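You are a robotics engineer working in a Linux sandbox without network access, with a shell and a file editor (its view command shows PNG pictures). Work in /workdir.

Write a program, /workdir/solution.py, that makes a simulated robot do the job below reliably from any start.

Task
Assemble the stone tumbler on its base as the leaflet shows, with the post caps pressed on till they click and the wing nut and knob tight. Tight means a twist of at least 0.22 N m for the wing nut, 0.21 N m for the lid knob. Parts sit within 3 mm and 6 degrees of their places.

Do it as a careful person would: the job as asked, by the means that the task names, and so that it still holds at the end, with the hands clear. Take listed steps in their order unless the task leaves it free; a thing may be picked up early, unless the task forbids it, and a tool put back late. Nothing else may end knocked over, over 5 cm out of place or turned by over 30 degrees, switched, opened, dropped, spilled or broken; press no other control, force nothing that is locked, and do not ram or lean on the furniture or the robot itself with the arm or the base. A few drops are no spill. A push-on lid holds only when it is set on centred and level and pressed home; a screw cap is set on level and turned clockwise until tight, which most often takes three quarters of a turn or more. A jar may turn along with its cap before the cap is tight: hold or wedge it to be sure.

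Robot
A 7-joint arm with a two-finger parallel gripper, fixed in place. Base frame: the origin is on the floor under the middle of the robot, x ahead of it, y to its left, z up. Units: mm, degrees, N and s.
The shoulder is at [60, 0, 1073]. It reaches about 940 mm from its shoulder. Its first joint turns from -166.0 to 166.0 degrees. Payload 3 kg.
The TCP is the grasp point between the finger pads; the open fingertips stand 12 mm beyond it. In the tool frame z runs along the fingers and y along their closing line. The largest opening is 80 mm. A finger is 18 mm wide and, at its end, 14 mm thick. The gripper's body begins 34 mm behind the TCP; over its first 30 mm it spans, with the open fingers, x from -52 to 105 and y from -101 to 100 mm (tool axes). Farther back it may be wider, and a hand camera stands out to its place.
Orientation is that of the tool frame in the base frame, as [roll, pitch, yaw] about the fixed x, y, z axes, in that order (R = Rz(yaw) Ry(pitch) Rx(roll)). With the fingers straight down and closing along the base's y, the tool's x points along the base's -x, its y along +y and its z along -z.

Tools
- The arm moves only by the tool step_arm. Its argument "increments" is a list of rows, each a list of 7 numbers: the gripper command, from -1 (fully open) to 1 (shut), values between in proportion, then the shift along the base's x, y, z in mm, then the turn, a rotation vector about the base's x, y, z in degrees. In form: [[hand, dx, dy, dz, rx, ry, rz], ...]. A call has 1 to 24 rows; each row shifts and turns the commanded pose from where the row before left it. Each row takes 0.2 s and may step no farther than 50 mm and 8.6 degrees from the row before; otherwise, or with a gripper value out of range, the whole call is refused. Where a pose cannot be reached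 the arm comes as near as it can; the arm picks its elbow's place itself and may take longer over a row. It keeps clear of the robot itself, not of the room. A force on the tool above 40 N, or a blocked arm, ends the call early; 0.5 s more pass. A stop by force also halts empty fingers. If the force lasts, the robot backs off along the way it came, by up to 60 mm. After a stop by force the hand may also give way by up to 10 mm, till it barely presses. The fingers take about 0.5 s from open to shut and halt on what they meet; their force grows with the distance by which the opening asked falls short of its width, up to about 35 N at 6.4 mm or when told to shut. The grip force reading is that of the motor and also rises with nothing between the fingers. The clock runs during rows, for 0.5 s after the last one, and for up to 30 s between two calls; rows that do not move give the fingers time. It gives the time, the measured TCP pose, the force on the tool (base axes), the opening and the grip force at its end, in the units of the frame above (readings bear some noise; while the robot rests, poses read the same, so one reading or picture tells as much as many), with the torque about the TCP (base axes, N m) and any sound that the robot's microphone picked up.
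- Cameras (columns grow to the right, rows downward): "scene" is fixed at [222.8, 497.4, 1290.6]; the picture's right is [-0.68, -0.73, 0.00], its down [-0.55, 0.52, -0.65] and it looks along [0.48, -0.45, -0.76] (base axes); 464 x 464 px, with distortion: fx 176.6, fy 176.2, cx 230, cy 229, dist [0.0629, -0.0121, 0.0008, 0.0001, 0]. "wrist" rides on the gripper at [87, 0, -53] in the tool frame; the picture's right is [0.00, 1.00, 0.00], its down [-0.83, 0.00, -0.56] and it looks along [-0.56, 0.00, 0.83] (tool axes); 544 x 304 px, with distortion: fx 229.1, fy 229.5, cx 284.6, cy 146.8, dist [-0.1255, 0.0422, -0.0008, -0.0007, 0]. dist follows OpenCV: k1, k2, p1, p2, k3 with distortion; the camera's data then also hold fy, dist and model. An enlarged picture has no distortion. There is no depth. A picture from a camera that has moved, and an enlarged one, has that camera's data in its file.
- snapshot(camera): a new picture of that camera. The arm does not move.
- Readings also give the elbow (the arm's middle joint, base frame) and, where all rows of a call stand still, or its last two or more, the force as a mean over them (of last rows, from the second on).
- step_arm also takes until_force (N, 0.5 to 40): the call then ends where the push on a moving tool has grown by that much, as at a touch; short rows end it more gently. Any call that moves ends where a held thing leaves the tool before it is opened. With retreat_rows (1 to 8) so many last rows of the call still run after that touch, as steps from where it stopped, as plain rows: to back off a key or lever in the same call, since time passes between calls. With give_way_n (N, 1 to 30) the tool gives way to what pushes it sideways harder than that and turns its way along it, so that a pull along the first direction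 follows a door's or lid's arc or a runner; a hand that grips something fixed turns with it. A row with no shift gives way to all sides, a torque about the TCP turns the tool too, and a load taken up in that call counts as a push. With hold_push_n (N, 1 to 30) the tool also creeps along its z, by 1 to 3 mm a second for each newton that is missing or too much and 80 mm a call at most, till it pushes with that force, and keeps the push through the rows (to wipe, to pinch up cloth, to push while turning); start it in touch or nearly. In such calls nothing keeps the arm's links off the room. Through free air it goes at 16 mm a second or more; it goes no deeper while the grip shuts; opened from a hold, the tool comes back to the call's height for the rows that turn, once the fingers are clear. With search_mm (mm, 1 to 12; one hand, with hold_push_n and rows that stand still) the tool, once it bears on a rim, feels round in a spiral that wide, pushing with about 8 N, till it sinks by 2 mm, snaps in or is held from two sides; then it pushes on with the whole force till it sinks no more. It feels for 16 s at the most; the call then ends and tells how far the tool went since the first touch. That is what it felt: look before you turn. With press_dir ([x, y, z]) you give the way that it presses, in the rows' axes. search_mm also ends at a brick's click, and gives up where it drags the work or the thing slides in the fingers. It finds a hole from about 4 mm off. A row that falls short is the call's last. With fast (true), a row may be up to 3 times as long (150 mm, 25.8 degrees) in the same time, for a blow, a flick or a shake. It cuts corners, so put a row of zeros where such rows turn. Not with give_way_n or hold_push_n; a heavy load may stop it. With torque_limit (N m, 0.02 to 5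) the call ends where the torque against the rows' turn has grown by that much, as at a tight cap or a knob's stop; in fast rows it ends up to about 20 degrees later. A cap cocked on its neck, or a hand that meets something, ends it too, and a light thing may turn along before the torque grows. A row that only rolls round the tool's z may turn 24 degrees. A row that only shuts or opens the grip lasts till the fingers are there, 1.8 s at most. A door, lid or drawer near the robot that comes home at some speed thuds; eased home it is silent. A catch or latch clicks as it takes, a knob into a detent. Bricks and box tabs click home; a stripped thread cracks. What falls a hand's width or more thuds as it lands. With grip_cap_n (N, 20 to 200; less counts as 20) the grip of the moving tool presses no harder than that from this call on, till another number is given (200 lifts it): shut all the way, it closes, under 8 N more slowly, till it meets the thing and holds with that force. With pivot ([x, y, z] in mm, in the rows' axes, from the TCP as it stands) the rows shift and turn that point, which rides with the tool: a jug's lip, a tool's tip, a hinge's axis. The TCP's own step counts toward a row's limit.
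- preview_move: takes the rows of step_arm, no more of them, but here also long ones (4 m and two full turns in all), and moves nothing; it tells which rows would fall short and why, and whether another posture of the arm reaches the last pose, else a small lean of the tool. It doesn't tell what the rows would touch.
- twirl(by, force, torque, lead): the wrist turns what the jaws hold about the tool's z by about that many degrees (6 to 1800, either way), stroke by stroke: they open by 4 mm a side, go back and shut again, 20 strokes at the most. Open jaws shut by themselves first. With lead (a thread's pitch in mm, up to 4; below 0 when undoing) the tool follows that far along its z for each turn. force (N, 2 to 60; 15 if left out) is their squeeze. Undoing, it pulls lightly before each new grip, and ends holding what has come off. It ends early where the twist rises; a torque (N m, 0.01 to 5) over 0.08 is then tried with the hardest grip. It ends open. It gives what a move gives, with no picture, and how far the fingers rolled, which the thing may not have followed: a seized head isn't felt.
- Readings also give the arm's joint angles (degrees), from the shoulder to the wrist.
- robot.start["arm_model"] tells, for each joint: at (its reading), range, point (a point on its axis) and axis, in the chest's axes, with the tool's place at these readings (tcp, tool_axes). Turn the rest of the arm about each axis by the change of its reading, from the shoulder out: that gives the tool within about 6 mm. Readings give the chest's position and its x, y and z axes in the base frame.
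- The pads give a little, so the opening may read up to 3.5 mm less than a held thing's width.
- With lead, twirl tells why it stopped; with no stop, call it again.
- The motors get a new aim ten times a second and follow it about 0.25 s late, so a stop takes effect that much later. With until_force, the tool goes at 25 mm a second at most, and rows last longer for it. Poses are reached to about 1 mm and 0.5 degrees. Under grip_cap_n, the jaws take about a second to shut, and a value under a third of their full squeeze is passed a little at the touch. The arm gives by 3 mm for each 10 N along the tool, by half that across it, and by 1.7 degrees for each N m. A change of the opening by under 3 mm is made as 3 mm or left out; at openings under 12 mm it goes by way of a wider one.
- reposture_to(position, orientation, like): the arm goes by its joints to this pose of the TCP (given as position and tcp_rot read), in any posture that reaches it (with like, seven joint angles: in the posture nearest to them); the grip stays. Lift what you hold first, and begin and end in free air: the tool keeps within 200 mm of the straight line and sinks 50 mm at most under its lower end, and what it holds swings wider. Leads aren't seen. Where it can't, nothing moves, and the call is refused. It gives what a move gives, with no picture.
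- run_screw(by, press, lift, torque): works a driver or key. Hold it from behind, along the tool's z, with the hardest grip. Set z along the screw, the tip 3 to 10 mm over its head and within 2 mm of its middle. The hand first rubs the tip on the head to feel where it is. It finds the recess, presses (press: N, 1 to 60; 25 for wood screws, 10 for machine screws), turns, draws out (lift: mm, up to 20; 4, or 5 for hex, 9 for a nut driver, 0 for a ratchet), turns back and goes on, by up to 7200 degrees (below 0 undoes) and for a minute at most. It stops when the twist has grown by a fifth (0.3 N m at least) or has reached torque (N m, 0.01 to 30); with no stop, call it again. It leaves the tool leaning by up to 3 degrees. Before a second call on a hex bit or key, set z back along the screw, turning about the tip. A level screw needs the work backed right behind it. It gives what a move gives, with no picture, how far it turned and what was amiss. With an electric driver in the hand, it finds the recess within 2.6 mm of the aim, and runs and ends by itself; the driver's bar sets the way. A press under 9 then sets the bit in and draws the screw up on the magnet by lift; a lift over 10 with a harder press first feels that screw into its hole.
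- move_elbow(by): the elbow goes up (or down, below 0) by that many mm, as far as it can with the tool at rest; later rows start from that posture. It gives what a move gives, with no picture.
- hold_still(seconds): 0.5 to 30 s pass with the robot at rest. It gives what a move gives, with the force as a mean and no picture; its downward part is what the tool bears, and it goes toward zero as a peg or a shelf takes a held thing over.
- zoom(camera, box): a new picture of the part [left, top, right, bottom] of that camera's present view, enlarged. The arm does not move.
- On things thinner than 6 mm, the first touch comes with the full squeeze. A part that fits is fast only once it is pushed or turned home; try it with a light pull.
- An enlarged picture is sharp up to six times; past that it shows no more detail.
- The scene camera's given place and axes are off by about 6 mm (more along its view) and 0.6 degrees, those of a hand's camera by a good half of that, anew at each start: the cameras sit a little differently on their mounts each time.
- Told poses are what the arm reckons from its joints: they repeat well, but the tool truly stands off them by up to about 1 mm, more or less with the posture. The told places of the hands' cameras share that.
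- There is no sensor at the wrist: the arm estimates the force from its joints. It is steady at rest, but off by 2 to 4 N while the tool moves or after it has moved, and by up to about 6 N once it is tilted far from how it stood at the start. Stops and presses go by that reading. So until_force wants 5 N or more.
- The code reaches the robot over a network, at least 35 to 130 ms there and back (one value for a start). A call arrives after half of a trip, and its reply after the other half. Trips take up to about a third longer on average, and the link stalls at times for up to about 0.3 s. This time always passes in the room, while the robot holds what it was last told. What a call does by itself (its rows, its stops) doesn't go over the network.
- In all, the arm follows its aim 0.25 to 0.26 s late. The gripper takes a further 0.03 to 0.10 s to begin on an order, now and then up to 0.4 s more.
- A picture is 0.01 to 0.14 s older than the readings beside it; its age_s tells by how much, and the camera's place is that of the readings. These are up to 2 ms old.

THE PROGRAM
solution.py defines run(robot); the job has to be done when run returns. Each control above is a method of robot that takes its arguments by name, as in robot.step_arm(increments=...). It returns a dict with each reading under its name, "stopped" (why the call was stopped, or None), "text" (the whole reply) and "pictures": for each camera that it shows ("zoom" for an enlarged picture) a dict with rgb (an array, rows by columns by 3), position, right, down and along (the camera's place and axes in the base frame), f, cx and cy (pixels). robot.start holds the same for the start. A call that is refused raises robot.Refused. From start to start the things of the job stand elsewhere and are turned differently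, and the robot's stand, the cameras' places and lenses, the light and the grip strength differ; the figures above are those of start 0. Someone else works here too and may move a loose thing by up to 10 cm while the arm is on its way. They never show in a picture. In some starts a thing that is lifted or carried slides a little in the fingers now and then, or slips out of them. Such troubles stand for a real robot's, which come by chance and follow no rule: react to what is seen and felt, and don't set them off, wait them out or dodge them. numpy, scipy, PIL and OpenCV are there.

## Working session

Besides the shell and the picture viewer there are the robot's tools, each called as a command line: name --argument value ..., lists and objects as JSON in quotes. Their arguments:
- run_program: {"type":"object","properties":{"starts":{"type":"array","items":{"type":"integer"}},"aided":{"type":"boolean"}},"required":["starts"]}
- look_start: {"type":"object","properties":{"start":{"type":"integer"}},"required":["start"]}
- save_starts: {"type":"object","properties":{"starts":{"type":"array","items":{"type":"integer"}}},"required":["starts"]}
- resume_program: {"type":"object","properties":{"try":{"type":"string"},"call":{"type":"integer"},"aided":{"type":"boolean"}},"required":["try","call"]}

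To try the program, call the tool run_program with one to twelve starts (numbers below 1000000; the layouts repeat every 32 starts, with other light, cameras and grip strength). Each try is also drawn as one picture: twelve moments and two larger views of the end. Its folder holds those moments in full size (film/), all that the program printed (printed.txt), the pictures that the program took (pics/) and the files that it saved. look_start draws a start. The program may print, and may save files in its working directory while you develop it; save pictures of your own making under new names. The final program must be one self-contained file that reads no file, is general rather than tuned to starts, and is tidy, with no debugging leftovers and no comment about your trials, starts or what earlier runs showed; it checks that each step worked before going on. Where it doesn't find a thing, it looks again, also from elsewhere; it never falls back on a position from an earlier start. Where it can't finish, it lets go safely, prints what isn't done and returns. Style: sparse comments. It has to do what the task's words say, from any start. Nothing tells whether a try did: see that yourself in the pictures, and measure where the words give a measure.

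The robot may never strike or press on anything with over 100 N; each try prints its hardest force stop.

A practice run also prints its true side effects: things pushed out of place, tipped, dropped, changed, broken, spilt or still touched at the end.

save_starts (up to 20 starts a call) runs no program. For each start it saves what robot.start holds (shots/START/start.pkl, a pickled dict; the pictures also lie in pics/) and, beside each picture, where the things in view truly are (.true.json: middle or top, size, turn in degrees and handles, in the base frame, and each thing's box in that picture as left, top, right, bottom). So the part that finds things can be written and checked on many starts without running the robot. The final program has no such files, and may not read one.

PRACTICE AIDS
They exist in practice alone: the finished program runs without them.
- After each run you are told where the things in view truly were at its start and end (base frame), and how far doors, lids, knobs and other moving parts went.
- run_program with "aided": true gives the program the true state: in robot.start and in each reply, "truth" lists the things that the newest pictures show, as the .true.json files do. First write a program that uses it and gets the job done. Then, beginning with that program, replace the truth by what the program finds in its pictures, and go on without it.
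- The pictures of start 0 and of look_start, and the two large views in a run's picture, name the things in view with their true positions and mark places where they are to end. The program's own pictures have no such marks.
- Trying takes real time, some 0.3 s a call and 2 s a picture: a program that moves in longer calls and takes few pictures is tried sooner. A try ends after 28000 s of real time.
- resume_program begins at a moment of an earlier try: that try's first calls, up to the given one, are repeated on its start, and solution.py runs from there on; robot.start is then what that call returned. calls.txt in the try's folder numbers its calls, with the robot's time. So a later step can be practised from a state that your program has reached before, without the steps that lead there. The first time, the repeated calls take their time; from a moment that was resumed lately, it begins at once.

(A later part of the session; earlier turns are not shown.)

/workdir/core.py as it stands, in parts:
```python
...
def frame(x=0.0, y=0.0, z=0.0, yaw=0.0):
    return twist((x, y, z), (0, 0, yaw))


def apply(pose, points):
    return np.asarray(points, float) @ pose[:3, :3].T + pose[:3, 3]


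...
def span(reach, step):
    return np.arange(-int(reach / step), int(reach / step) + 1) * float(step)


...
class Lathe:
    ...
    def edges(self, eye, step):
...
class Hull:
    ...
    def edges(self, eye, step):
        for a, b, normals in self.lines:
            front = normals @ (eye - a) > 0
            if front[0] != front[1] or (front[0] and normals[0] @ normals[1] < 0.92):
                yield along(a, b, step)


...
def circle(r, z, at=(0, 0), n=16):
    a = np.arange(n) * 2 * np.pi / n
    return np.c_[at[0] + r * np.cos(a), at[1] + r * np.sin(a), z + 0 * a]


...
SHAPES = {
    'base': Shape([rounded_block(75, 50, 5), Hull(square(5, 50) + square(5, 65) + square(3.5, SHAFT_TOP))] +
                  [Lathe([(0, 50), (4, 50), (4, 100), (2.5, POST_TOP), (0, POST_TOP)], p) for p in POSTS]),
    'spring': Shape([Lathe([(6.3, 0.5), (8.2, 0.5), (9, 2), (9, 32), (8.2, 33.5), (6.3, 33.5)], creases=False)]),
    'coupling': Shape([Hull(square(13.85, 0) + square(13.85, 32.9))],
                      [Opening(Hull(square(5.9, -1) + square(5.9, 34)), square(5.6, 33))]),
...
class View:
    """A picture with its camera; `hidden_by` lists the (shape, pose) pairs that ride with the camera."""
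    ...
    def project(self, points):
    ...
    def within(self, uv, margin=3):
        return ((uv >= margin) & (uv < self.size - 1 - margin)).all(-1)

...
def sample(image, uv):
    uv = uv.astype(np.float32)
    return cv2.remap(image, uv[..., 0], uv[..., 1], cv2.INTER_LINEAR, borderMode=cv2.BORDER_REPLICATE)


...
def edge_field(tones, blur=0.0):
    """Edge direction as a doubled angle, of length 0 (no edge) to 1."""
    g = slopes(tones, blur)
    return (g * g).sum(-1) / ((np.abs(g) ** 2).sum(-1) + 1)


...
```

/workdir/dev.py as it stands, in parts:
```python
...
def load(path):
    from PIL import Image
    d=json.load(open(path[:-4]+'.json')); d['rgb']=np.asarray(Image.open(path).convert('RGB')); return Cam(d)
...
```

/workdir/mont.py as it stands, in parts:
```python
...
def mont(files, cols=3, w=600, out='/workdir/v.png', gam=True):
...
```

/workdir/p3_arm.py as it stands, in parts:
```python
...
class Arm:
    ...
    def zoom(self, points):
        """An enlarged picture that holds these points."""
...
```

```bash
cd /workdir; cat p2_vision.py; cat p3_arm.py
```

```text
# ---------------------------------------------------------------- pictures

class View:
    """A picture with its camera; `hidden_by` lists the (shape, pose) pairs that ride with the camera."""

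    def __init__(self, picture, mount=np.eye(4), hidden_by=()):
        u, _, v = np.linalg.svd(np.c_[picture['right'], picture['down'], picture['along']])
        self.told = np.r_[np.c_[u @ v, picture['position']], [[0, 0, 0, 1]]]
        self.pose = self.told @ mount
        self.focal = np.array([picture['f'], picture.get('fy', picture['f'])])
        self.centre = np.array([picture['cx'], picture['cy']])
        self.dist = np.array(picture.get('dist', np.zeros(5)), float)
        self.rgb = np.asarray(picture['rgb'])
        self.size = np.array(self.rgb.shape[1::-1])
        self.hidden_by = list(hidden_by)

    @property
    def eye(self):
        return self.pose[:3, 3]

    def project(self, points):
        q = (points - self.eye) @ self.pose[:3, :3]
        xy = q[..., :2] / np.maximum(q[..., 2:], 1e-3)
        if self.dist.any():
            k1, k2, p1, p2, k3 = self.dist
            x, y = np.clip(xy[..., 0], -2.5, 2.5), np.clip(xy[..., 1], -2.5, 2.5)
            r = x * x + y * y
            gain = 1 + r * (k1 + r * (k2 + r * k3))
            xy = np.where((r < 5)[..., None], np.stack([x * gain + 2 * p1 * x * y + p2 * (r + 2 * x * x),
                                                        y * gain + p1 * (r + 2 * y * y) + 2 * p2 * x * y], -1), 99)
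        return self.centre + self.focal * xy

    def within(self, uv, margin=3):
        return ((uv >= margin) & (uv < self.size - 1 - margin)).all(-1)

    def scale(self, point):
        """Pixels per mm at that point."""
        return self.focal[0] / max((point - self.eye) @ self.pose[:3, 2], 20)

    @cached_property
    def tones(self):
        """Log brightness, red against green, and green against blue."""
        r, g, b = cv2.split(np.log(cv2.GaussianBlur(self.rgb.astype(np.float32), (0, 0), 0.8) + 8))
        return cv2.merge([(r + g + b) / 3, r - g, g - b])


def sample(image, uv):
    uv = uv.astype(np.float32)
    return cv2.remap(image, uv[..., 0], uv[..., 1], cv2.INTER_LINEAR, borderMode=cv2.BORDER_REPLICATE)


def slopes(tones, blur=0.0):
    """Gradients as complex numbers, in units of what bare surfaces show."""
    if blur > 0.3:
        tones = cv2.GaussianBlur(tones, (0, 0), blur)
    g = cv2.Scharr(tones, cv2.CV_32F, 1, 0) + 1j * cv2.Scharr(tones, cv2.CV_32F, 0, 1)
    size = np.linalg.norm(g[::3, ::3], axis=-1)
    return g / (2.5 * np.median(size[size > 0]) + 0.01)


def edge_field(tones, blur=0.0):
    """Edge direction as a doubled angle, of length 0 (no edge) to 1."""
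    g = slopes(tones, blur)
    return (g * g).sum(-1) / ((np.abs(g) ** 2).sum(-1) + 1)


RAY_STEPS = np.r_[0.5, 1, 1.6, 2.3, np.arange(3, 30, 1.5), np.arange(30, 150, 3)]


def in_sight(points, eye, blockers):
    rays = points[:, None] + unit(eye - points)[:, None] * RAY_STEPS[:, None]
    seen = np.ones(len(points), bool)
    for shape, pose in blockers:
        seen[seen] = ~shape.contains(apply(inv(pose), rays[seen])).any(1)
    return seen


def outline(shape, pose, view, blockers=(), count=300):
    """Points and directions (base frame) of the edges that this view should show."""
    eye = apply(inv(pose), view.eye)
    length = 3.0 * view.within(view.project(apply(pose, shape.edges(eye, 3.0)[0]))).sum()
    step = max(length / count, 1.5 / view.scale(pose[:3, 3]))
    points, tangents = shape.edges(eye, step)
    points, tangents = apply(pose, points), tangents @ pose[:3, :3].T
    keep = view.within(view.project(points))
    keep[keep] = in_sight(points[keep], view.eye, [(shape, pose), *view.hidden_by, *blockers])
    return points[keep], tangents[keep]


def best_match(shape, poses, views, blockers=(), step=1.0):
    """The pose whose outline lies best on the pictures' edges; the poses lie about `step` mm apart."""
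    poses = np.array(poses)
    middle = poses[len(poses) // 2]
    scores, total = np.zeros(len(poses)), 1
    for view in views:
        points, tangents = outline(shape, middle, view, blockers, 200)
        if len(points) < 10:
            continue
        field = edge_field(view.tones, 0.45 * step * view.scale(points.mean(0)))
        field = cv2.merge([field.real, field.imag])
        ends = [apply(inv(middle), p) for p in (points, points + 0.1 * tangents)]
        a, b = (view.project(p @ poses[:, :3, :3].transpose(0, 2, 1) + poses[:, None, :3, 3]) for p in ends)
        t, f = unit(b - a), sample(field, a)
        agree = f[..., 0] * (t[..., 1] ** 2 - t[..., 0] ** 2) - 2 * f[..., 1] * t[..., 0] * t[..., 1]
        scores += (agree * view.within(a)).sum(1)
        total += len(points)
    return poses[scores.argmax()], scores.max() / total


def edge_candidates(view, points, tangents, reach):
    """Edges across each outline point: their offsets (px), their strengths, and the outline's normals."""
    uv = view.project(points)
    t = unit(view.project(points + 0.1 * tangents) - uv)
    normals = t[:, ::-1] * (1, -1)
    s = span(reach + 1, 0.5)
    g = slopes(view.tones)
    line = uv[:, None] + s[:, None] * normals[:, None]
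    across = sum(sample(part, line + k * t[:, None]) * normals[:, None, axis, None]
                 for axis, part in enumerate((g.real.copy(), g.imag.copy())) for k in (-2, 0, 2))
    size = np.linalg.norm(across, axis=-1) / 3
    a, b, c = size[:, :-2], size[:, 1:-1], size[:, 2:]
    offsets = s[1:-1] + 0.25 * np.clip((a - c) / np.minimum(a - 2 * b + c, -1e-6), -2, 2)
    return offsets, ((b > a) & (b >= c)) * b * b / (b * b + 1), normals


class Fit:
    """Pulls a shape's outline onto the edges in some views.

    The pose may shift and turn in the axes of `about`, by roughly `freedom` (three mm, three degrees).
    `quality` is the share of the outline that then lies on an edge.
    """

    def __init__(self, shape, pose, views, freedom, about=None, blockers=(), reach=1.5, count=500):
        about = pose if about is None else about
        prior = np.diag(1 / np.maximum(freedom, 1e-4) ** 2)
        nudges = [about @ twist(e[:3], e[3:]) @ inv(about) for e in 0.01 * np.eye(6)]
        self.pose, self.quality, self.information, self.points = pose, 0.0, prior, 0
        x = np.zeros(6)
        for width in (reach, reach / 2, reach / 4):
            rows = []
            for view in views:
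                points, tangents = outline(shape, self.pose, view, blockers, count)
                if len(points) >= 10:
                    px = max(width * view.scale(points.mean(0)), 1.5)
                    offsets, strengths, normals = edge_candidates(view, points, tangents, 2 * px)
                    uv = view.project(points)
                    rates = np.array([((view.project(apply(n, points)) - uv) * normals).sum(1) for n in nudges]).T * 100
                    rows.append((offsets, strengths, rates, px))
            if not rows:
                return
            dx = np.zeros(6)
            for shrink in np.repeat([0.7, 0.5, 0.35], 4):
                self.information, pull = prior.copy(), -prior @ x
                for offsets, strengths, rates, px in rows:
                    sigma = max(shrink * px, 0.7)
                    w = strengths * np.exp(-0.5 * ((offsets - (rates @ dx)[:, None]) / sigma) ** 2)
                    mass = w.sum(1)
                    weight = mass / (mass + 0.3) / (4 * sigma ** 2)
                    self.information += (rates.T * weight) @ rates
                    pull += (rates.T * weight) @ ((w * offsets).sum(1) / (mass + 1e-9))
                dx = np.linalg.solve(self.information, pull)
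            x += dx
            self.pose = about @ twist(x[:3], x[3:]) @ inv(about) @ pose
        hits = np.concatenate([(s * np.exp(-0.5 * ((o - (r @ dx)[:, None]) / max(1.0, 0.6 * px)) ** 2)).max(1)
                               for o, s, r, px in rows])
        self.quality, self.points = hits.mean(), len(hits)


# ---------------------------------------------------------------- the arm

YAW_RANGE = (-108.0, 198.0)


def unwound(yaw, point):
    """The yaw, counted so that the last joint stays within its travel at that point."""
    middle = azimuth(point) + np.mean(YAW_RANGE)
    return middle + wrap(yaw - middle)


def raised(pose, dz):
    return frame(z=dz) @ pose


class Arm:
    def __init__(self, robot):
        self.robot, self.grip, self.mount = robot, -1.0, np.eye(4)
        self.read(robot.start)
        self.aim = self.pose
        self.lens = robot.start['pictures']['wrist']
        self.bracket = inv(self.pose) @ View(self.lens).told

    def read(self, reply):
        self.reply = reply
        self.pose = twist(reply['position'], Rotation.from_euler('xyz', reply['tcp_rot'], degrees=True).as_rotvec(degrees=True))
        self.gap = reply['finger_gap']
        self.force = np.array(reply.get('mean force', reply['ft_force']))
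        self.joints = np.array(reply['joint angles'])
        self.stopped = reply['stopped'] or next((key for key in reply if key.startswith('out of reach')), None)
        return reply

    @property
    def point(self):
        return self.pose[:3, 3]

    def follow(self, poses, rest=1, **options):
        """Commands these poses, one per row. False if the arm stopped on the way."""
        poses = list(poses)
        poses += [poses[-1] if poses else self.aim] * rest
        for first in range(0, len(poses), 24):
            rows = []
            for pose in poses[first:first + 24]:
                turn = untwist(pose @ inv(self.aim))[3:]
                rows.append([self.grip, *map(float, pose[:3, 3] - self.aim[:3, 3]), *map(float, turn)])
                self.aim = pose
            self.read(self.robot.step_arm(increments=rows, **options))
            if self.stopped:
                self.aim = self.pose
                return False
        return True

    def line(self, start, goal, step=35.0, turn_step=7.0):
        """Poses along a straight line, the yaw going the way that the last joint allows."""
        yaws = [unwound(yaw_of(p), p[:3, 3]) for p in (start, goal)]
        leans = [untwist(frame(yaw=-y) @ p @ DOWN)[3:] for y, p in zip(yaws, (start, goal))]
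        turn = abs(yaws[1] - yaws[0]) + np.linalg.norm(leans[1] - leans[0])
        n = int(np.ceil(max(np.linalg.norm(goal[:3, 3] - start[:3, 3]) / step, turn / turn_step, 0.01)))
        shares = np.arange(1, n + 1) / n
        if n > 2 and step > 10:
            shares = np.r_[0.4 / n, shares[:-1], 1 - 0.4 / n, 1]
        return [frame(*((1 - s) * start[:3, 3] + s * goal[:3, 3]), (1 - s) * yaws[0] + s * yaws[1])
                @ twist(turn=(1 - s) * leans[0] + s * leans[1]) @ DOWN for s in shares]

    def move(self, *goals, step=35.0, rest=2, **options):
        poses = []
        for goal in goals:
            poses += self.line(poses[-1] if poses else self.aim, goal, step)
        return self.follow(poses, rest, **options)

    def settle(self, goal, tolerance=0.25):
        """Takes out what friction leaves between the tool and the goal."""
        for _ in range(4):
            error = goal[:3, 3] - self.point
            turn = untwist(goal @ inv(self.pose))[3:]
            if np.linalg.norm(error[:2]) < tolerance and abs(error[2]) < 2 * tolerance and np.abs(turn).max() < 0.3:
                break
            aim = twist(turn=0.6 * turn) @ self.aim
            aim[:3, 3] = self.aim[:3, 3] + 0.8 * error
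            if not self.move(aim, rest=1):
                break

    def open_to(self, gap, **options):
        self.grip = float(np.clip(1 - gap / 40, -1, 1))
        self.follow([], 3, **options)

    def camera(self, tool=None):
        return (self.pose if tool is None else tool) @ self.bracket @ self.mount

    def view(self, picture):
        view = View(picture, self.mount)
        view.tool = view.told @ inv(self.bracket)
        view.hidden_by = [(finger_shape(self.gap), view.tool)]
        return view

    def snapshot(self):
        return self.view(self.robot.snapshot(camera='wrist')['pictures']['wrist'])

    def zoom(self, points):
        """An enlarged picture that holds these points."""
        view = View(self.lens)
        view.pose = self.camera()
        uv = np.clip(view.project(np.asarray(points)), 0, view.size)
        half = np.maximum((uv.max(0) - uv.min(0)) / 2, view.size / 12)
        middle = np.clip((uv.max(0) + uv.min(0)) / 2, half, view.size - half)
        reply = self.robot.zoom(camera='wrist', box=[float(v) for v in (*(middle - half), *(middle + half))])
        return self.view(reply['pictures']['zoom'])
```

```bash
cd /workdir; cat dbg.py; cat exp.py; cat mont.py; cat t2.py; cat solution.py
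```

```text
import json, numpy as np, cv2, pickle
from PIL import Image
from core import *
from mont import mont
def pic(path):
    d=json.load(open(path[:-4]+'.json')); d['rgb']=np.asarray(Image.open(path).convert('RGB')); return d
def draw(view,items,blockers=(),k=2,count=400):
    a=view.rgb/255; a=(a/max(np.percentile(a,99.5),.05)).clip(0,1)**.8
    im=cv2.resize((a*255).astype('uint8'),None,fx=k,fy=k,interpolation=cv2.INTER_CUBIC)
    for shape,pose in items:
        P,_=outline(shape,pose,view,blockers,count)
        for u in view.project(P): cv2.circle(im,(int((u[0]*k+(k-1)/2)*8),int((u[1]*k+(k-1)/2)*8)),9,(0,255,0),-1,cv2.LINE_AA,3)
    return im
np.set_printoptions(precision=2,suppress=True,linewidth=160)
from dbg import *
B=frame(597.75,224.3,730,-0.1)
TR={'coupling':[frame(406,40,730,-154)],'spring':[frame(524,30,730),frame(461,331,730),frame(580,379,730),frame(413,138,730)],'platform':[frame(648,-36,730,118)],'cushion':[frame(483,-38,730)],'bowl':[frame(634,498,730)],'spacer':[frame(539,96,730)],'lid':[frame(447,454,730)],'washer':[frame(483,192,730)],'cap':[frame(703,317,730),frame(468,64,730),frame(452,104,730),frame(380,-7,730)],'nut':[frame(655,92,730,-16)],'knob':[frame(504,-116,730)]}
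SZ={'coupling':(22,33),'spring':(11,34),'platform':(95,20),'cushion':(29,10),'bowl':(76,75),'spacer':(16,10),'lid':(77,28),'washer':(14,10),'cap':(11,20),'nut':(24,19),'knob':(18,18)}
n=[0]
def save(view,items,tag):
    n[0]+=1; cv2.imwrite(f'd{n[0]:03d}_{tag}.png',draw(view,items)[...,::-1])
def mk(robot,grip=-1):
    if 'wrist' not in robot.start['pictures'] or 'position' not in robot.start:
        r=robot.hold_still(seconds=0.5); r['pictures']=robot.snapshot(camera='wrist')['pictures']; robot.start=r
    a=Arm(robot); a.mount=twist((1.3,3.41,-2.17),(.39,0,0)); a.grip=grip; return a
def st(a,tag=''):
    r=a.reply; ex={k:v for k,v in r.items() if k not in('stopped','text','t','position','tcp_rot','ft_force','mean force','moment','finger_gap','gripper_force','joint angles','elbow','chest position','chest axes','pictures','truth',"joints allow a turn about the tool's z of")}
    print(f"{tag} t={r['t']} p={a.point} F={a.force} M={r['moment']} gap={a.gap} gf={r['gripper_force']} {(a.stopped or '')[:70]} {ex or ''}")
def bounds(kind,pose,m=5):
    r,h=SZ[kind]; return apply(pose,np.vstack([circle(r+m,-m/2),circle(r+m,h+m/2)]))
def travel(a,goal,z=960):
    up=a.aim.copy(); up[2,3]=max(z,up[2,3]); g=goal.copy(); g[2,3]=max(z,goal[2,3]); a.move(up,g,goal)
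def pick(a,kind,pose,G,gap,z=900,hover=55):
    S=SHAPES[kind]; a.grip=1-gap/40
    travel(a,raised(pose@G,hover),z)
    v=a.zoom(bounds(kind,pose,8))
    p,s=best_match(S,[frame(x,y)@pose for x in span(4,.7) for y in span(4,.7)],[v],step=.7)
    f=Fit(S,p,[v],(3,3,0,0,0,3 if kind in('coupling','platform','nut') else 0),reach=.8); save(v,[(S,f.pose)],kind+'_table')
    print(kind,'at',untwist(f.pose),round(f.quality,2))
    g=f.pose@G; a.move(raised(g,12)); a.move(g,step=3,until_force=8); a.settle(g,.4); st(a,' down')
    held=inv(a.pose)@f.pose
    a.open_to(0); st(a,' shut'); a.move(raised(a.aim,25),step=12); st(a,' up')
    return inhand(a,kind,held)
def inhand(a,kind,held):
    S=SHAPES[kind]; v=a.zoom(bounds(kind,a.pose@held,4))
    f=Fit(S,v.tool@held,[v],(1.5,.5,1.5,1,3,2),about=v.tool,reach=1.); save(v,[(S,f.pose)],kind+'_hand')
    h=inv(v.tool)@f.pose; print('  in hand change',untwist(h@inv(held)),round(f.quality,2)); return h
def place(a,kind,held,target,entry,z=900,force=8,stop=None):
    travel(a,raised(target@inv(held),entry+8),z); held=inhand(a,kind,held); g=target@inv(held)
    a.move(raised(g,entry+2),step=4); a.settle(raised(g,entry+2)); print('  err',untwist(inv(raised(g,entry+2))@a.pose))
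    off=a.aim[:3,3]-a.point
    a.move(raised(a.aim,-(entry+2)-2 if stop is None else -(entry+2)+stop),step=1.5,until_force=force); st(a,' in'); print('  part',untwist(inv(target)@a.pose@held))
    return held
def let_go(a,gap,up=40):
    a.open_to(gap); st(a,' open'); a.move(raised(a.aim,up))
def tr(a,name):
    v=a.snapshot()
def pick0(a,kind,pose,G,gap,z=900,hover=55):
    S=SHAPES[kind]; a.grip=1-gap/40
    travel(a,raised(pose@G,hover),z)
    v=a.zoom(bounds(kind,pose,8))
    p,s=best_match(S,[frame(x,y)@pose for x in span(4,.7) for y in span(4,.7)],[v],step=.7)
    f=Fit(S,p,[v],(3,3,0,0,0,3 if kind in('coupling','platform','nut') else 0),reach=.8); save(v,[(S,f.pose)],kind+'_table')
    print(kind,'at',untwist(f.pose),round(f.quality,2))
    g=f.pose@G; a.move(raised(g,12)); a.move(g,step=3,until_force=8); a.settle(g,.4); st(a,' down')
    held=inv(a.pose)@f.pose
    a.open_to(0); st(a,' shut'); a.move(raised(a.aim,25),step=12); st(a,' up')
    inhand(a,kind,held); return held
def over(a,kind,held,target,entry,z=900):
    travel(a,raised(target@inv(held),entry+8),z); inhand(a,kind,held); g=target@inv(held)
    a.move(raised(g,entry+2),step=4); a.settle(raised(g,entry+2)); print('  err',untwist(inv(raised(g,entry+2))@a.pose))
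def part(a,held,target,tag=''):
    st(a,tag); print('    part',untwist(inv(target)@a.pose@held))
def look(a,kind,T,tag,yaw=0,free=(.1,.1,4,0,0,0)):
    travel(a,hand_pose(T[:3,3]*(1,1,0)+(0,0,965),yaw),975)
    v=a.zoom(bounds(kind,T,20)); f=Fit(SHAPES[kind],T,[v],free,reach=2); save(v,[(SHAPES[kind],f.pose)],tag); print('  z',untwist(f.pose),f.quality)
R=frame(597.2,224.9,730,-0.1)
def wing(psi,z,r=22.5): return frame(R[0,3],R[1,3],z,psi)@hand_pose((r,0,0),0,12)
def nutlook(a,psi,z):
    S=SHAPES['nut']; T=frame(R[0,3],R[1,3],z,psi); v=a.zoom(bounds('nut',T,8))
    p,s=best_match(S,[T@frame(0,0,dz,y) for dz in span(5,1) for y in span(20,2.5)],[v]); f=Fit(S,p,[v],(.3,.3,3,0,0,5),reach=.8); save(v,[(S,f.pose)],'nut'); print('  nut',untwist(f.pose),round(f.quality,2)); return f.pose
import sys, numpy as np
from PIL import Image, ImageDraw
def mont(files, cols=3, w=600, out='/workdir/v.png', gam=True):
    ims=[]
    for f in files:
        im=Image.open(f).convert('RGB') if isinstance(f,str) else Image.fromarray(f)
        if gam:
            a=np.asarray(im).astype(float)/255
            a=(a/max(np.percentile(a,99.5),0.05)).clip(0,1)**0.8
            im=Image.fromarray((a*255).astype('uint8'))
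        im=im.resize((w,int(w*im.height/im.width)),Image.LANCZOS)
        if isinstance(f,str): ImageDraw.Draw(im).text((4,4),f.split('/')[-1],fill=(255,0,0))
        ims.append(im)
    rows=[ims[i:i+cols] for i in range(0,len(ims),cols)]
    H=sum(max(i.height for i in r) for r in rows)
    W=Image.new('RGB',(w*min(cols,len(ims)),H)); y=0
    for r in rows:
        for k,i in enumerate(r): W.paste(i,(k*w,y))
        y+=max(i.height for i in r)
    W.save(out)
if __name__=='__main__':
    mont(sys.argv[3:],int(sys.argv[1]),int(sys.argv[2]))
from dbg import *
import time
def chart(origin,xs,ys,step):
    X,Y=np.meshgrid(np.arange(*xs,step),np.arange(*ys,step)); return apply(origin,np.stack([X,Y,0*X],-1))
def kernel(shape,z,yaw,step):
    P,T=shape.edges(np.array([.01,.02,1e4]),step/2); k=np.abs(P[:,2]-z)<6; P,T=P[k],T[k]
    R=frame(yaw=yaw); P=apply(R,P)[:,:2]/step; T=T@R[:3,:3].T
    n=int(np.abs(P).max())+2; K=np.zeros((2*n+1,2*n+1),complex)
    np.add.at(K,(np.round(P[:,1]).astype(int)+n,np.round(P[:,0]).astype(int)+n),-(T[:,0]+1j*T[:,1])**2/len(P)); return K
tiles=[]
for s in range(16):
    d=pickle.load(open(f'shots/{s}/start.pkl','rb')); v=View(d['pictures']['scene']); t=time.time()
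    step=3.; G=chart(frame(z=730),(0,1000),(-700,900),step)
    uv=v.project(G+(0,0,47)); seen=v.within(uv); tn=sample(v.tones,uv); f=edge_field(tn,.7)*seen
    best=np.full(seen.shape,-1.); by=best.copy()
    for yaw in range(-45,45,3):
        K=kernel(SHAPES['base'],47,yaw,step)
        sc=cv2.filter2D(f.real.astype('f4'),-1,K.real.astype('f4'))+cv2.filter2D(f.imag.astype('f4'),-1,K.imag.astype('f4'))
        by[sc>best]=yaw; best=np.maximum(best,sc)
    inner=cv2.blur(tn,(33,33)); outer=(cv2.blur(tn,(91,91))*91**2-cv2.blur(tn,(65,65))*65**2)/(91**2-65**2)
    im=(np.clip(sample(v.rgb,uv)/255*1.6,0,1)**.7*255*seen[...,None]).astype('uint8'); out=[]
    for k in range(3):
        i=np.unravel_index(best.argmax(),best.shape); out.append(f'{G[i][:2]} {by[i]:.0f} {best[i]:.2f} {inner[i]-outer[i]}')
        cv2.circle(im,(int(i[1]),int(i[0])),25,[(0,255,0),(255,0,0),(255,0,255)][k],1); cv2.circle(best,(int(i[1]),int(i[0])),30,-1,-1)
    print(s,' | '.join(out),round(time.time()-t,1)); tiles.append(im[::-1].copy())
mont(tiles,8,240,gam=False)
import sys; sys.path.insert(0,'/workdir')
from exp import *
def run(robot):
    a=mk(robot,1); R=frame(596.6,223.8,730)
    h=pick0(a,'lid',TR['lid'][0],hand_pose((0,0,23),50),56,z=1000)
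    T=R@frame(0,0,168,-30)
    over(a,'lid',h,T,46,z=1000)
    a.move(raised(a.aim,-52),step=2,until_force=8); part(a,h,T,' low')
    let_go(a,50,50); look(a,'lid',T,'lid_on')
    h=pick0(a,'washer',TR['washer'][0],hand_pose((2,0,15),16,-20),40,z=1000)
    T=R@frame(0,0,196)
    over(a,'washer',h,T,18,z=1000)
    a.move(raised(a.aim,-24),step=2,until_force=8); part(a,h,T,' low')
    let_go(a,36,50); look(a,'washer',T,'washer_on')
    h=pick0(a,'knob',TR['knob'][0],hand_pose((0,0,13.5),0),46,z=1000)
    T=R@frame(0,0,206,60)
    over(a,'knob',h,T,9,z=1000)
    a.move(raised(a.aim,-14),step=1,until_force=6); part(a,h,T,' low')
    def kn():
        r=robot.zoom(camera='wrist',box=[240,120,330,220]); return [(t['centre'][2],t['yaw']) for t in r['truth'] if 'knob' in t['name']]
    print(robot.zoom(camera='wrist',box=[240,120,330,220])['truth'][:2])
    for k in range(4):
        r=robot.twirl(by=1800,force=15,torque=0.35,lead=1); print(r['fingers rolled'],r['stopped'],r['position']); a.read(r); a.aim=a.pose; a.grip=1-a.gap/40
        if a.stopped: break
    print(kn())
    a.move(hand_pose(a.point,120))
    for k in range(8):
        a.follow([a.aim@frame(yaw=3)],3); st(a,'free')
    a.open_to(0); print(kn())
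    for k in range(30):
        a.follow([a.aim@frame(yaw=4)],3); st(a,f'{yaw_of(a.pose):.1f} {kn() if k%2 else ""}')
        if abs(a.reply['moment'][2])>.9: break
```

View /workdir/start0/pics/000_scene.png

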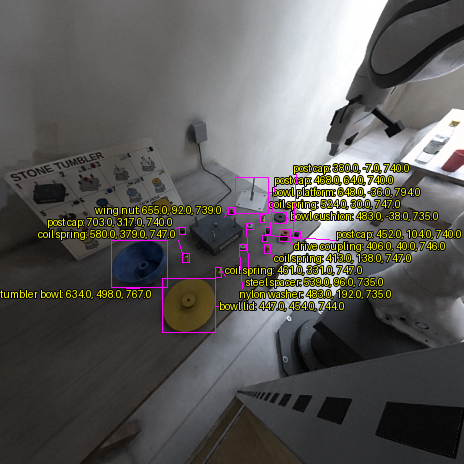

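View /workdir/start0/pics/000_wrist.png

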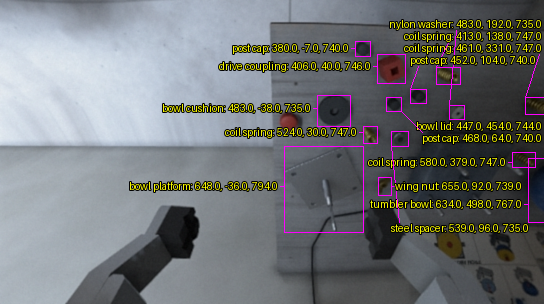

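```bash
cd /workdir; ls runs runs/024_start0 runs/001_start0 runs/001_start0/pics | head -120; cat shots/3/pics/000_scene.true.json | head -c 2500; ls shots/3/pics; cat lay.py
```

```text
runs:
002_start0
003_start0
004_start0
005_start0
006_start0
007_start0
008_start0
009_start0
010_start0
011_start0
012_start0
013_start0
014_start0
015_start0
016_start0
017_start0
018_start0
019_start0
020_start0
021_start0
022_start0
023_start0
024_start0

runs/024_start0:
calls.txt
d001_lid_table.png
d002_lid_hand.png
d003_lid_hand.png
d004_lid_on.png
d005_washer_table.png
d006_washer_hand.png
d007_washer_hand.png
d008_washer_on.png
d009_knob_table.png
d010_knob_hand.png
d011_knob_hand.png
film
film.png
pics
printed.txt
solution.py
{"time_s": 0.0, "things": [{"name": "drive coupling", "centre": [824.0, -184.0, 746.0], "size": [28.0, 28.0, 33.0], "yaw": -94.0, "tilt": 0, "foot_top_z": [730.0, 763.0], "box": [283, 219, 295, 231]}, {"name": "coil spring", "centre": [569.0, -122.0, 747.0], "size": [19.0, 19.0, 34.0], "yaw": -164.0, "tilt": 0, "foot_top_z": [730.0, 764.0], "box": [222, 227, 227, 234]}, {"name": "coil spring", "centre": [806.0, -255.0, 747.0], "size": [19.0, 19.0, 34.0], "yaw": -153.0, "tilt": 0, "foot_top_z": [730.0, 764.0], "box": [291, 235, 298, 244]}, {"name": "coil spring", "centre": [567.0, -305.0, 747.0], "size": [19.0, 19.0, 34.0], "yaw": 158.0, "tilt": 0, "foot_top_z": [730.0, 764.0], "box": [238, 265, 243, 274]}, {"name": "coil spring", "centre": [566.0, -11.0, 747.0], "size": [19.0, 19.0, 34.0], "yaw": 134.0, "tilt": 0, "foot_top_z": [730.0, 764.0], "box": [213, 207, 217, 216]}, {"name": "bowl platform", "centre": [541.0, -429.0, 794.0], "size": [132.0, 132.0, 129.0], "yaw": -48.0, "tilt": 0, "foot_top_z": [730.0, 859.0], "box": [220, 281, 275, 338]}, {"name":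 "bowl cushion", "centre": [330.0, -240.0, 735.0], "size": [54.0, 54.0, 10.0], "yaw": -95.0, "tilt": 0, "foot_top_z": [730.0, 740.0], "box": [162, 268, 178, 284]}, {"name": "tumbler bowl", "centre": [891.0, -53.0, 767.0], "size": [148.0, 148.0, 75.0], "yaw": -37.0, "tilt": 0, "foot_top_z": [730.0, 805.0], "box": [272, 178, 309, 209]}, {"name": "steel spacer", "centre": [518.0, -245.0, 735.0], "size": [28.0, 28.0, 10.0], "yaw": -38.0, "tilt": 0, "foot_top_z": [730.0, 740.0], "box": [218, 257, 226, 265]}, {"name": "bowl lid", "centre": [739.0, 54.0, 744.0], "size": [150.0, 150.0, 28.0], "yaw": -133.0, "tilt": 0, "foot_top_z": [730.0, 758.0], "box": [230, 183, 263, 206]}, {"name": "nylon washer", "centre": [519.0, -170.0, 735.0], "size": [24.0, 24.0, 10.0], "yaw": -145.0, "tilt": 0, "foot_top_z": [730.0, 740.0], "box": [213, 242, 219, 249]}, {"name": "post cap", "centre": [591.0, 33.0, 740.0], "size": [18.0, 18.0, 20.0], "yaw": 59.0, "tilt": 0, "foot_top_z": [730.0, 750.0], "box": [215, 202, 220, 207]}, {"name": "post cap", "centre": [686.0, -295.0, 740.0], "size": [18.0, 18.0, 20.0], "yaw": 109.0, "tilt": 0, "foot_top_z": [730.0, 750.0], "box": [268, 255, 273, 261]}, {"name": "post cap", "centre": [466.0, -142.0, 740.0], "size": [18.0, 18.0, 20.0], "yaw": 72.0, "tilt": 0, "foot_top_z": [730.0, 750.0], "box": [198, 240, 203, 246]}, {"name": "post cap", "centre": [455.0, -310.0, 740.0], "size": [18.0, 18.0, 20.000_scene.json
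000_scene.png
000_scene.true.json
000_wrist.json
000_wrist.png
000_wrist.true.json
import sys,pickle,json,numpy as np,cv2
from dev import *
ids=[int(a) for a in sys.argv[1:]]
tiles=[]
for i in ids:
    s=pickle.load(open(f'shots/{i}/start.pkl','rb'))
    t=json.load(open(f'shots/{i}/pics/000_scene.true.json'))['things']
    c=Cam(s['pictures']['scene'])
    S=3.5; x0,y0=-400,-600; n=460
    X,Y=np.meshgrid(x0+S*np.arange(n),y0+S*(n-1-np.arange(n)))
    P=np.stack([X,Y,X*0+730],-1); uv=c.proj(P).astype(np.float32); uv[((P-c.p)@c.R[:,2])<50]=-1
    im=cv2.remap(c.rgb,uv[...,0],uv[...,1],cv2.INTER_LINEAR); im=(np.clip(im/255*1.6,0,1)**0.7*255).astype('uint8')
    px=lambda p:(int((p[0]-x0)/S),int(n-1-(p[1]-y0)/S))
    for x in t: cv2.circle(im,px(x['centre']),int(x['size'][0]/2/S)+1,(255,0,255),1)
    cv2.circle(im,px([60,0]),4,(255,0,0),-1); cv2.circle(im,px([60,0]),int(800/S),(255,0,0),1); cv2.circle(im,px([60,0]),int(330/S),(255,0,0),1);cv2.circle(im,px(s['position']),4,(0,255,0),-1)
    cv2.putText(im,str(i),(5,20),0,0.7,(255,255,0),2); tiles.append(im)
    r=[np.hypot(x['centre'][0]-60,x['centre'][1]) for x in t]
    print(i,'rmin %.0f %s rmax %.0f %s'%(min(r),t[np.argmin(r)]['name'],max(r),t[np.argmax(r)]['name']),s['joint angles'])
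while len(tiles)%4: tiles.append(tiles[0]*0)
cv2.imwrite('v.png',np.vstack([np.hstack(tiles[i:i+4]) for i in range(0,len(tiles),4)])[...,::-1])ls: cannot access 'runs/001_start0': No such file or directory
ls: cannot access 'runs/001_start0/pics': No such file or directory
```

```bash
cd /workdir; ls runs/024_start0/pics | head -30; python3 -c "
import json,glob
from PIL import Image
for f in sorted(glob.glob('runs/02*_start0/pics/*zoom.png'))[:6]+sorted(glob.glob('runs/002*/pics/*.png'))[:12]:
    d=json.load(open(f[:-4]+'.json')); print(f,Image.open(f).size,round(d['f']),d.keys() if 0 else '')
"
python3 - <<'E'
import pickle,numpy as np
for s in range(16):
    d=pickle.load(open(f'/workdir/shots/{s}/start.pkl','rb')); p=d['pictures']
    print(s,d['position'],p['scene']['position'],np.round(p['scene']['along'],2),p['scene']['rgb'].shape,round(p['scene']['f']),p['wrist']['rgb'].shape,round(p['wrist']['f']),d['chest position'])
print(d['arm_model'])
E
```

```text
627_wrist.json
627_wrist.png
629_zoom.json
629_zoom.png
634_zoom.json
634_zoom.png
636_zoom.json
636_zoom.png
647_zoom.json
647_zoom.png
649_zoom.json
649_zoom.png
655_zoom.json
655_zoom.png
658_zoom.json
658_zoom.png
668_zoom.json
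668_zoom.png
670_zoom.json
670_zoom.png
675_zoom.json
675_zoom.png
678_zoom.json
678_zoom.png
683_zoom.json
683_zoom.png
687_zoom.json
687_zoom.png
699_zoom.json
699_zoom.png
runs/020_start0/pics/629_zoom.png (544, 307) 261 
runs/020_start0/pics/636_zoom.png (544, 307) 221 
runs/020_start0/pics/638_zoom.png (544, 307) 221 
runs/020_start0/pics/649_zoom.png (544, 307) 229 
runs/020_start0/pics/651_zoom.png (544, 307) 919 
runs/020_start0/pics/660_zoom.png (544, 307) 1142 
runs/002_start0/pics/000_scene.png (464, 464) 177 
runs/002_start0/pics/000_wrist.png (544, 304) 229 
runs/002_start0/pics/001_zoom.png (464, 464) 465 
runs/002_start0/pics/002_zoom.png (464, 464) 552 
runs/002_start0/pics/003_zoom.png (464, 464) 648 
runs/002_start0/pics/004_zoom.png (544, 307) 293 
0 [402.7, -124.5, 1038.5] [ 222.8  497.4 1290.6] [ 0.48 -0.45 -0.76] (464, 464, 3) 177 (304, 544, 3) 229 [0.2, -0.1, 1073.1]
1 [423.4, 223.3, 1022.6] [ 223.8 -497.  1448.7] [ 0.48  0.38 -0.79] (464, 464, 3) 182 (304, 544, 3) 229 [0.1, 0.1, 1073.1]
2 [439.6, 205.8, 1046.9] [ 221.4  498.3 1449.6] [ 0.23 -0.3  -0.93] (464, 464, 3) 209 (304, 544, 3) 229 [-0.1, -0.1, 1073.0]
3 [395.0, 162.4, 1031.8] [ 401.3 -646.5 1450.5] [ 0.21  0.6  -0.77] (464, 464, 3) 226 (304, 544, 3) 229 [0.0, 0.2, 1073.0]
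4 [382.7, -98.4, 1100.9] [ 221.9  497.  1450.3] [ 0.33 -0.51 -0.8 ] (464, 464, 3) 197 (304, 544, 3) 229 [-0.0, 0.1, 1073.1]
5 [453.1, 33.0, 1060.3] [ 401.5  498.6 1289.5] [ 0.26 -0.24 -0.94] (464, 464, 3) 151 (304, 544, 3) 229 [0.1, 0.2, 1073.0]
6 [102.6, 397.5, 1095.2] [ 398.8  647.2 1450. ] [-0.21 -0.48 -0.85] (464, 464, 3) 180 (304, 544, 3) 229 [-0.0, 0.1, 1072.9]
7 [379.4, 143.9, 1081.7] [ 221.   497.9 1449.6] [ 0.18 -0.35 -0.92] (464, 464, 3) 187 (304, 544, 3) 229 [0.1, 0.0, 1072.9]
8 [386.2, 96.6, 1104.5] [ 401.4  647.4 1449.9] [ 0.24 -0.45 -0.86] (464, 464, 3) 164 (304, 544, 3) 229 [-0.1, 0.0, 1072.9]
9 [417.4, 330.8, 1056.6] [  52.9  650.3 1289.9] [ 0.5   0.06 -0.86] (464, 464, 3) 151 (304, 544, 3) 229 [0.3, 0.2, 1073.0]
10 [492.8, 185.9, 1075.6] [ 400.9  498.1 1449.5] [ 0.16 -0.32 -0.93] (464, 464, 3) 200 (304, 544, 3) 229 [0.1, 0.2, 1073.1]
11 [396.6, 57.2, 1089.7] [ 401.3 -646.  1450.9] [ 0.23  0.68 -0.7 ] (464, 464, 3) 231 (304, 544, 3) 229 [0.0, -0.2, 1073.0]
12 [229.3, 439.4, 1026.1] [ 398.1  650.1 1449.5] [-0.32  0.01 -0.95] (464, 464, 3) 176 (304, 544, 3) 229 [0.1, 0.1, 1073.0]
13 [454.3, -158.3, 1064.8] [ 222.9 -646.8 1291.1] [ 0.51  0.54 -0.67] (464, 464, 3) 172 (304, 544, 3) 229 [0.1, -0.0, 1073.0]
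14 [367.9, 236.2, 1114.4] [ 220.6  497.7 1449.6] [ 0.1  -0.4  -0.91] (464, 464, 3) 168 (304, 544, 3) 229 [-0.0, 0.1, 1073.1]
15 [499.5, -119.7, 1029.3] [ 402.6  497.7 1450.3] [ 0.43 -0.39 -0.81] (464, 464, 3) 167 (304, 544, 3) 229 [0.1, 0.1, 1073.2]
{'at': [6.63, -13.82, -21.34, 139.49, -6.26, 53.51, -10.49], 'range': [[-164.0, 164.0], [-99.0, 99.0], [-164.0, 164.0], [6.0, 174.0], [-164.0, 164.0], [-33.0, 179.0], [-209.0, 119.0]], 'point': [[60.0, 0.0, 0.0], [60.0, 0.0, 0.0], [-15.0, -8.7, 306.9], [62.6, -29.9, 325.2], [412.7, -103.6, 163.2], [412.7, -103.6, 163.2], [499.4, -119.6, 56.3]], 'axis': [[0.0, 0.0, 1.0], [-0.1154, 0.9933, 0.0], [-0.2373, -0.0276, 0.9711], [0.2435, 0.966, 0.0869], [0.7912, -0.146, -0.5938], [0.1809, 0.9835, -0.0008], [0.0009, -0.001, -1.0]], 'slides': [False, False, False, False, False, False, False], 'tcp': [499.5, -119.7, -43.7], 'tool_axes': [[-1.0, -0.0011, -0.0009], [-0.0011, 1.0, -0.001], [0.0009, -0.001, -1.0]]}
```

```bash
cd /workdir; cat > t3.py <<'E'
from dbg import *
import time
def stencil(shape,z,yaw,step):
    P,T=shape.edges(np.array([.01,.02,1e4]),step/2); k=np.abs(P[:,2]-z)<6; P,T=P[k],T[k]
    R=frame(yaw=yaw); P=apply(R,P)[:,:2]/step; T=T@R[:3,:3].T
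    n=int(np.abs(P).max())+2; K=np.zeros((2*n+1,2*n+1),complex)
    np.add.at(K,(np.round(P[:,1]).astype(int)+n,np.round(P[:,0]).astype(int)+n),-(T[:,0]+1j*T[:,1])**2/len(P)); return K
def disc(r0,r1,step):
    s=span(r1,step); d=np.hypot(*np.meshgrid(s,s)); k=((d>=r0)&(d<=r1)).astype('f4'); return k/k.sum()
tiles=[]
for s in range(16):
    d=pickle.load(open(f'shots/{s}/start.pkl','rb')); v=View(d['pictures']['scene']); t=time.time()
    step=3.; X,Y=np.meshgrid(np.arange(0,1000,step),np.arange(-700,900,step)); G=np.stack([X,Y,0*X+730],-1)
    uv=v.project(G+(0,0,47)); seen=v.within(uv); tn=sample(v.tones,uv); f=edge_field(tn,.7)*seen
    best=np.full(seen.shape,-1.); by=best.copy()
    for yaw in range(-45,45,3):
        K=stencil(SHAPES['base'],47,yaw,step)
        sc=cv2.filter2D(f.real.astype('f4'),-1,K.real.astype('f4'))+cv2.filter2D(f.imag.astype('f4'),-1,K.imag.astype('f4'))
        by[sc>best]=yaw; best=np.maximum(best,sc)
    ref=np.median(tn[seen&(np.hypot(X-60,Y)<900)&(np.hypot(X-60,Y)>300)],0)
    like=np.exp(-.5*(((tn-ref)[...,1:]-(-.11,-.11))**2).sum(-1)/.07**2)
    c=cv2.filter2D(like,-1,disc(0,70,step))-cv2.filter2D(like,-1,disc(110,140,step))
    tot=(best+.1)*np.maximum(c,0)*(np.hypot(X-60,Y)<850)*(np.hypot(X-60,Y)>350)
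    im=(np.clip(sample(v.rgb,uv)/255*1.6,0,1)**.7*255*seen[...,None]).astype('uint8'); out=[]
    for k in range(3):
        i=np.unravel_index(tot.argmax(),tot.shape); out.append(f'{G[i][:2]} {by[i]:.0f} e{best[i]:.2f} c{c[i]:.2f} {tot[i]:.2f} {(cv2.blur(tn,(33,33))-ref)[i]}')
        cv2.circle(im,(int(i[1]),int(i[0])),25,[(0,255,0),(255,0,0),(255,0,255)][k],1); cv2.circle(tot,(int(i[1]),int(i[0])),30,-1,-1)
    print(s,' | '.join(out)); tiles.append(im[::-1].copy())
mont(tiles,8,240,gam=False)
E
python3 t3.py
```

```text
0 [597. 230.] 0 e0.59 c0.70 0.48 [-0.66 -0.08 -0.08] | [225. 368.] -36 e0.29 c0.18 0.07 [ 0.11 -0.03 -0.05] | [411. -13.] 0 e0.40 c0.09 0.05 [ 0.03 -0.01 -0.03]
1 [ 654. -190.] -45 e0.27 c0.76 0.28 [-0.21 -0.1  -0.1 ] | [ 606. -268.] -3 e0.10 c0.30 0.06 [-0.18 -0.07 -0.07] | [ 711. -118.] -33 e0.09 c0.21 0.04 [-0.13 -0.05 -0.05]
2 [600. 329.] 0 e0.43 c0.76 0.40 [-0.13 -0.1  -0.09] | [   3. -544.] -24 e0.14 c0.22 0.05 [ 0.77 -0.04 -0.03] | [513. -73.] 3 e0.40 c0.10 0.05 [ 0.17 -0.02 -0.02]
3 [ 672. -160.] -45 e0.30 c0.74 0.30 [-0.39 -0.08 -0.08] | [ 240. -349.] -42 e0.31 c0.34 0.14 [ 0.04 -0.09 -0.1 ] | [ 519. -427.] 42 e0.30 c0.28 0.11 [ 0.47 -0.06 -0.06]
4 [600. 221.] 0 e0.62 c0.77 0.55 [-0.39 -0.09 -0.09] | [207. 344.] -36 e0.28 c0.18 0.07 [ 0.   -0.03 -0.04] | [648. -19.] -36 e0.36 c0.14 0.06 [ 0.37 -0.03 -0.03]
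5 [288. 278.] -3 e0.35 c0.49 0.22 [-0.09 -0.07 -0.09] | [609.  -7.] -3 e0.32 c0.40 0.17 [ 0.68 -0.06 -0.07] | [594. 224.] 0 e0.41 c0.29 0.15 [-0.55 -0.03 -0.04]
6 [645. 317.] 0 e0.63 c0.74 0.54 [-0.43 -0.08 -0.08] | [315. 356.] 0 e0.25 c0.17 0.06 [ 0.05 -0.03 -0.04] | [636. 407.] 12 e0.23 c0.16 0.05 [-1.06 -0.02 -0.04]
7 [591. 365.] 0 e0.38 c0.69 0.33 [-0.56 -0.08 -0.07] | [210. 338.] 27 e0.19 c0.30 0.09 [ 0.53 -0.05 -0.07] | [ 423. -307.] 15 e0.27 c0.22 0.08 [ 0.43 -0.05 -0.04]
8 [600. 338.] 0 e0.55 c0.64 0.42 [-0.6  -0.07 -0.07] | [288. 314.] 0 e0.31 c0.22 0.09 [ 0.18 -0.04 -0.04] | [681. 137.] 27 e0.40 c0.15 0.07 [ 0.38 -0.03 -0.03]
9 [345. 575.] -45 e0.52 c0.72 0.44 [-0.42 -0.08 -0.08] | [ 87. 398.] 36 e0.26 c0.17 0.06 [-0.49 -0.03 -0.04] | [432. 551.] -42 e0.34 c0.09 0.04 [-0.21 -0.03 -0.01]
10 [660. 335.] 0 e0.55 c0.82 0.53 [-0.21 -0.1  -0.09] | [723.  80.] 12 e0.42 c0.18 0.09 [ 0.51 -0.04 -0.03] | [273. 281.] -42 e0.21 c0.19 0.06 [-0.54 -0.04 -0.05]
11 [675. 242.] -3 e0.25 c0.60 0.21 [-0.33 -0.07 -0.07] | [ 246. -337.] 42 e0.27 c0.31 0.11 [-0.14 -0.07 -0.07] | [ 660. -442.] 0 e0.28 c0.23 0.09 [ 1.05 -0.06 -0.07]
12 [261. 572.] -45 e0.63 c0.71 0.52 [-0.61 -0.07 -0.08] | [438. 485.] 36 e0.39 c0.15 0.07 [ 0.56 -0.04 -0.03] | [720. 425.] -45 e0.36 c0.09 0.04 [ 0.9  -0.02 -0.01]
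13 [648. 215.] -6 e0.23 c0.67 0.22 [-0.28 -0.09 -0.09] | [651. 305.] 3 e0.15 c0.44 0.11 [-0.3  -0.08 -0.07] | [ 156. -376.] -42 e0.30 c0.23 0.09 [-0.29 -0.04 -0.05]
14 [495. 326.] 0 e0.49 c0.85 0.50 [-0.14 -0.1  -0.11] | [  15. -583.] -6 e0.19 c0.23 0.06 [ 0.67 -0.04 -0.03] | [405. 323.] 6 e0.13 c0.19 0.04 [-0.07 -0.05 -0.04]
15 [705. 116.] 0 e0.44 c0.65 0.35 [-0.47 -0.08 -0.08] | [324. 239.] 0 e0.21 c0.22 0.07 [ 0.39 -0.04 -0.05] | [699. 206.] -45 e0.19 c0.19 0.06 [-0.98 -0.04 -0.04]
```

View /workdir/v.png

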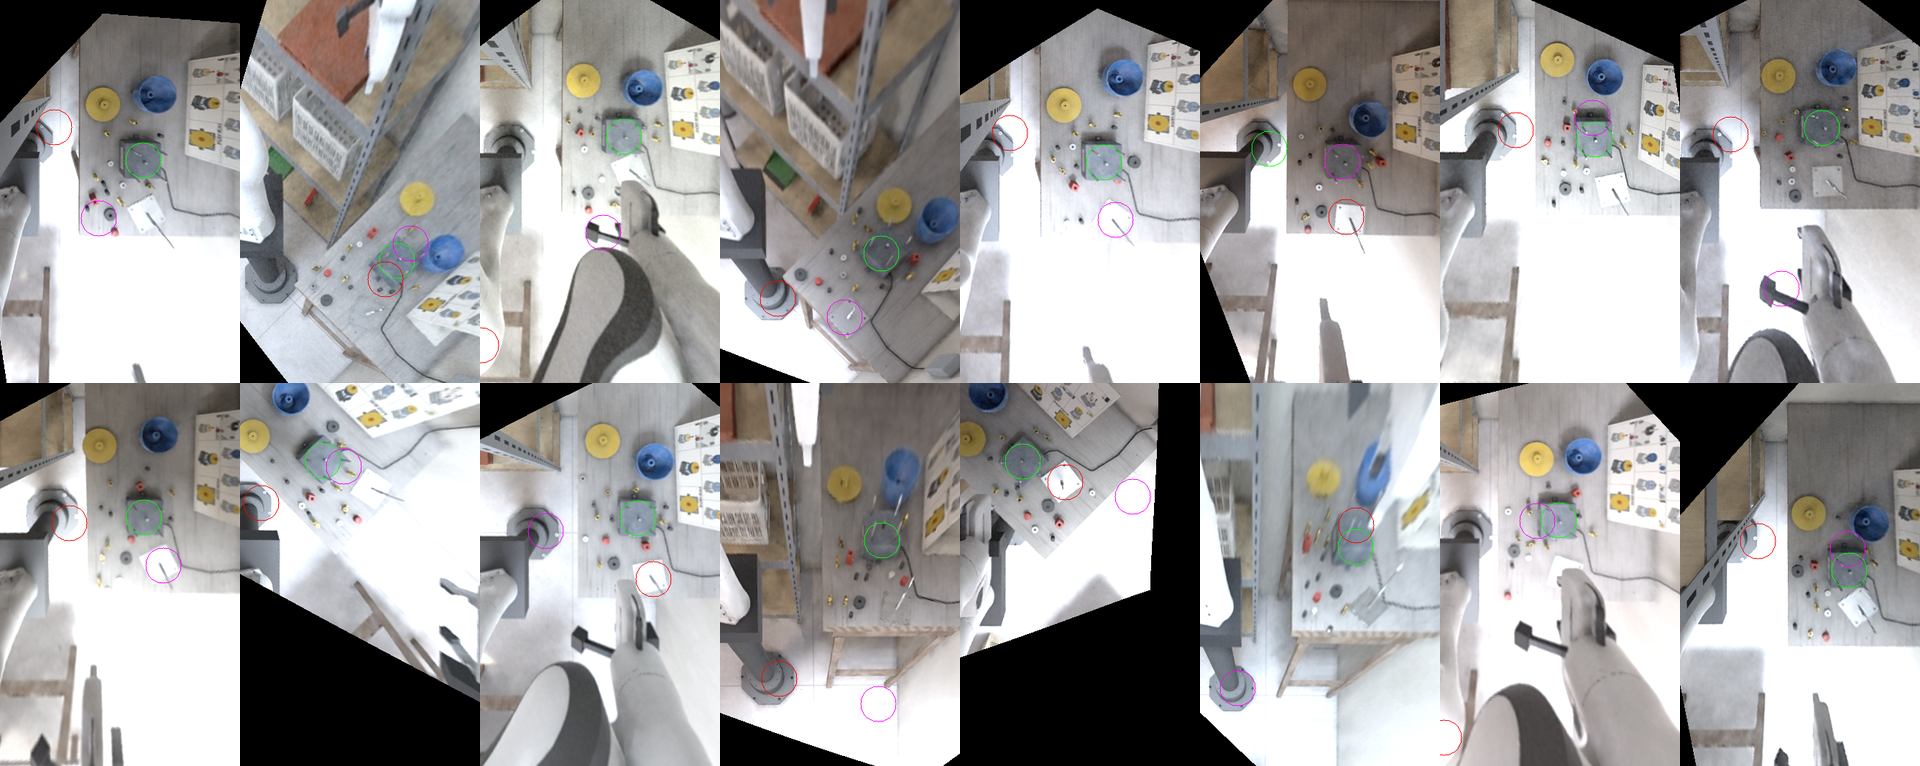

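```bash
cd /workdir; python3 mont.py 2 800 shots/1/pics/000_scene.png shots/3/pics/000_scene.png shots/1/pics/000_wrist.png shots/3/pics/000_wrist.png
```

```text
(no output)
```

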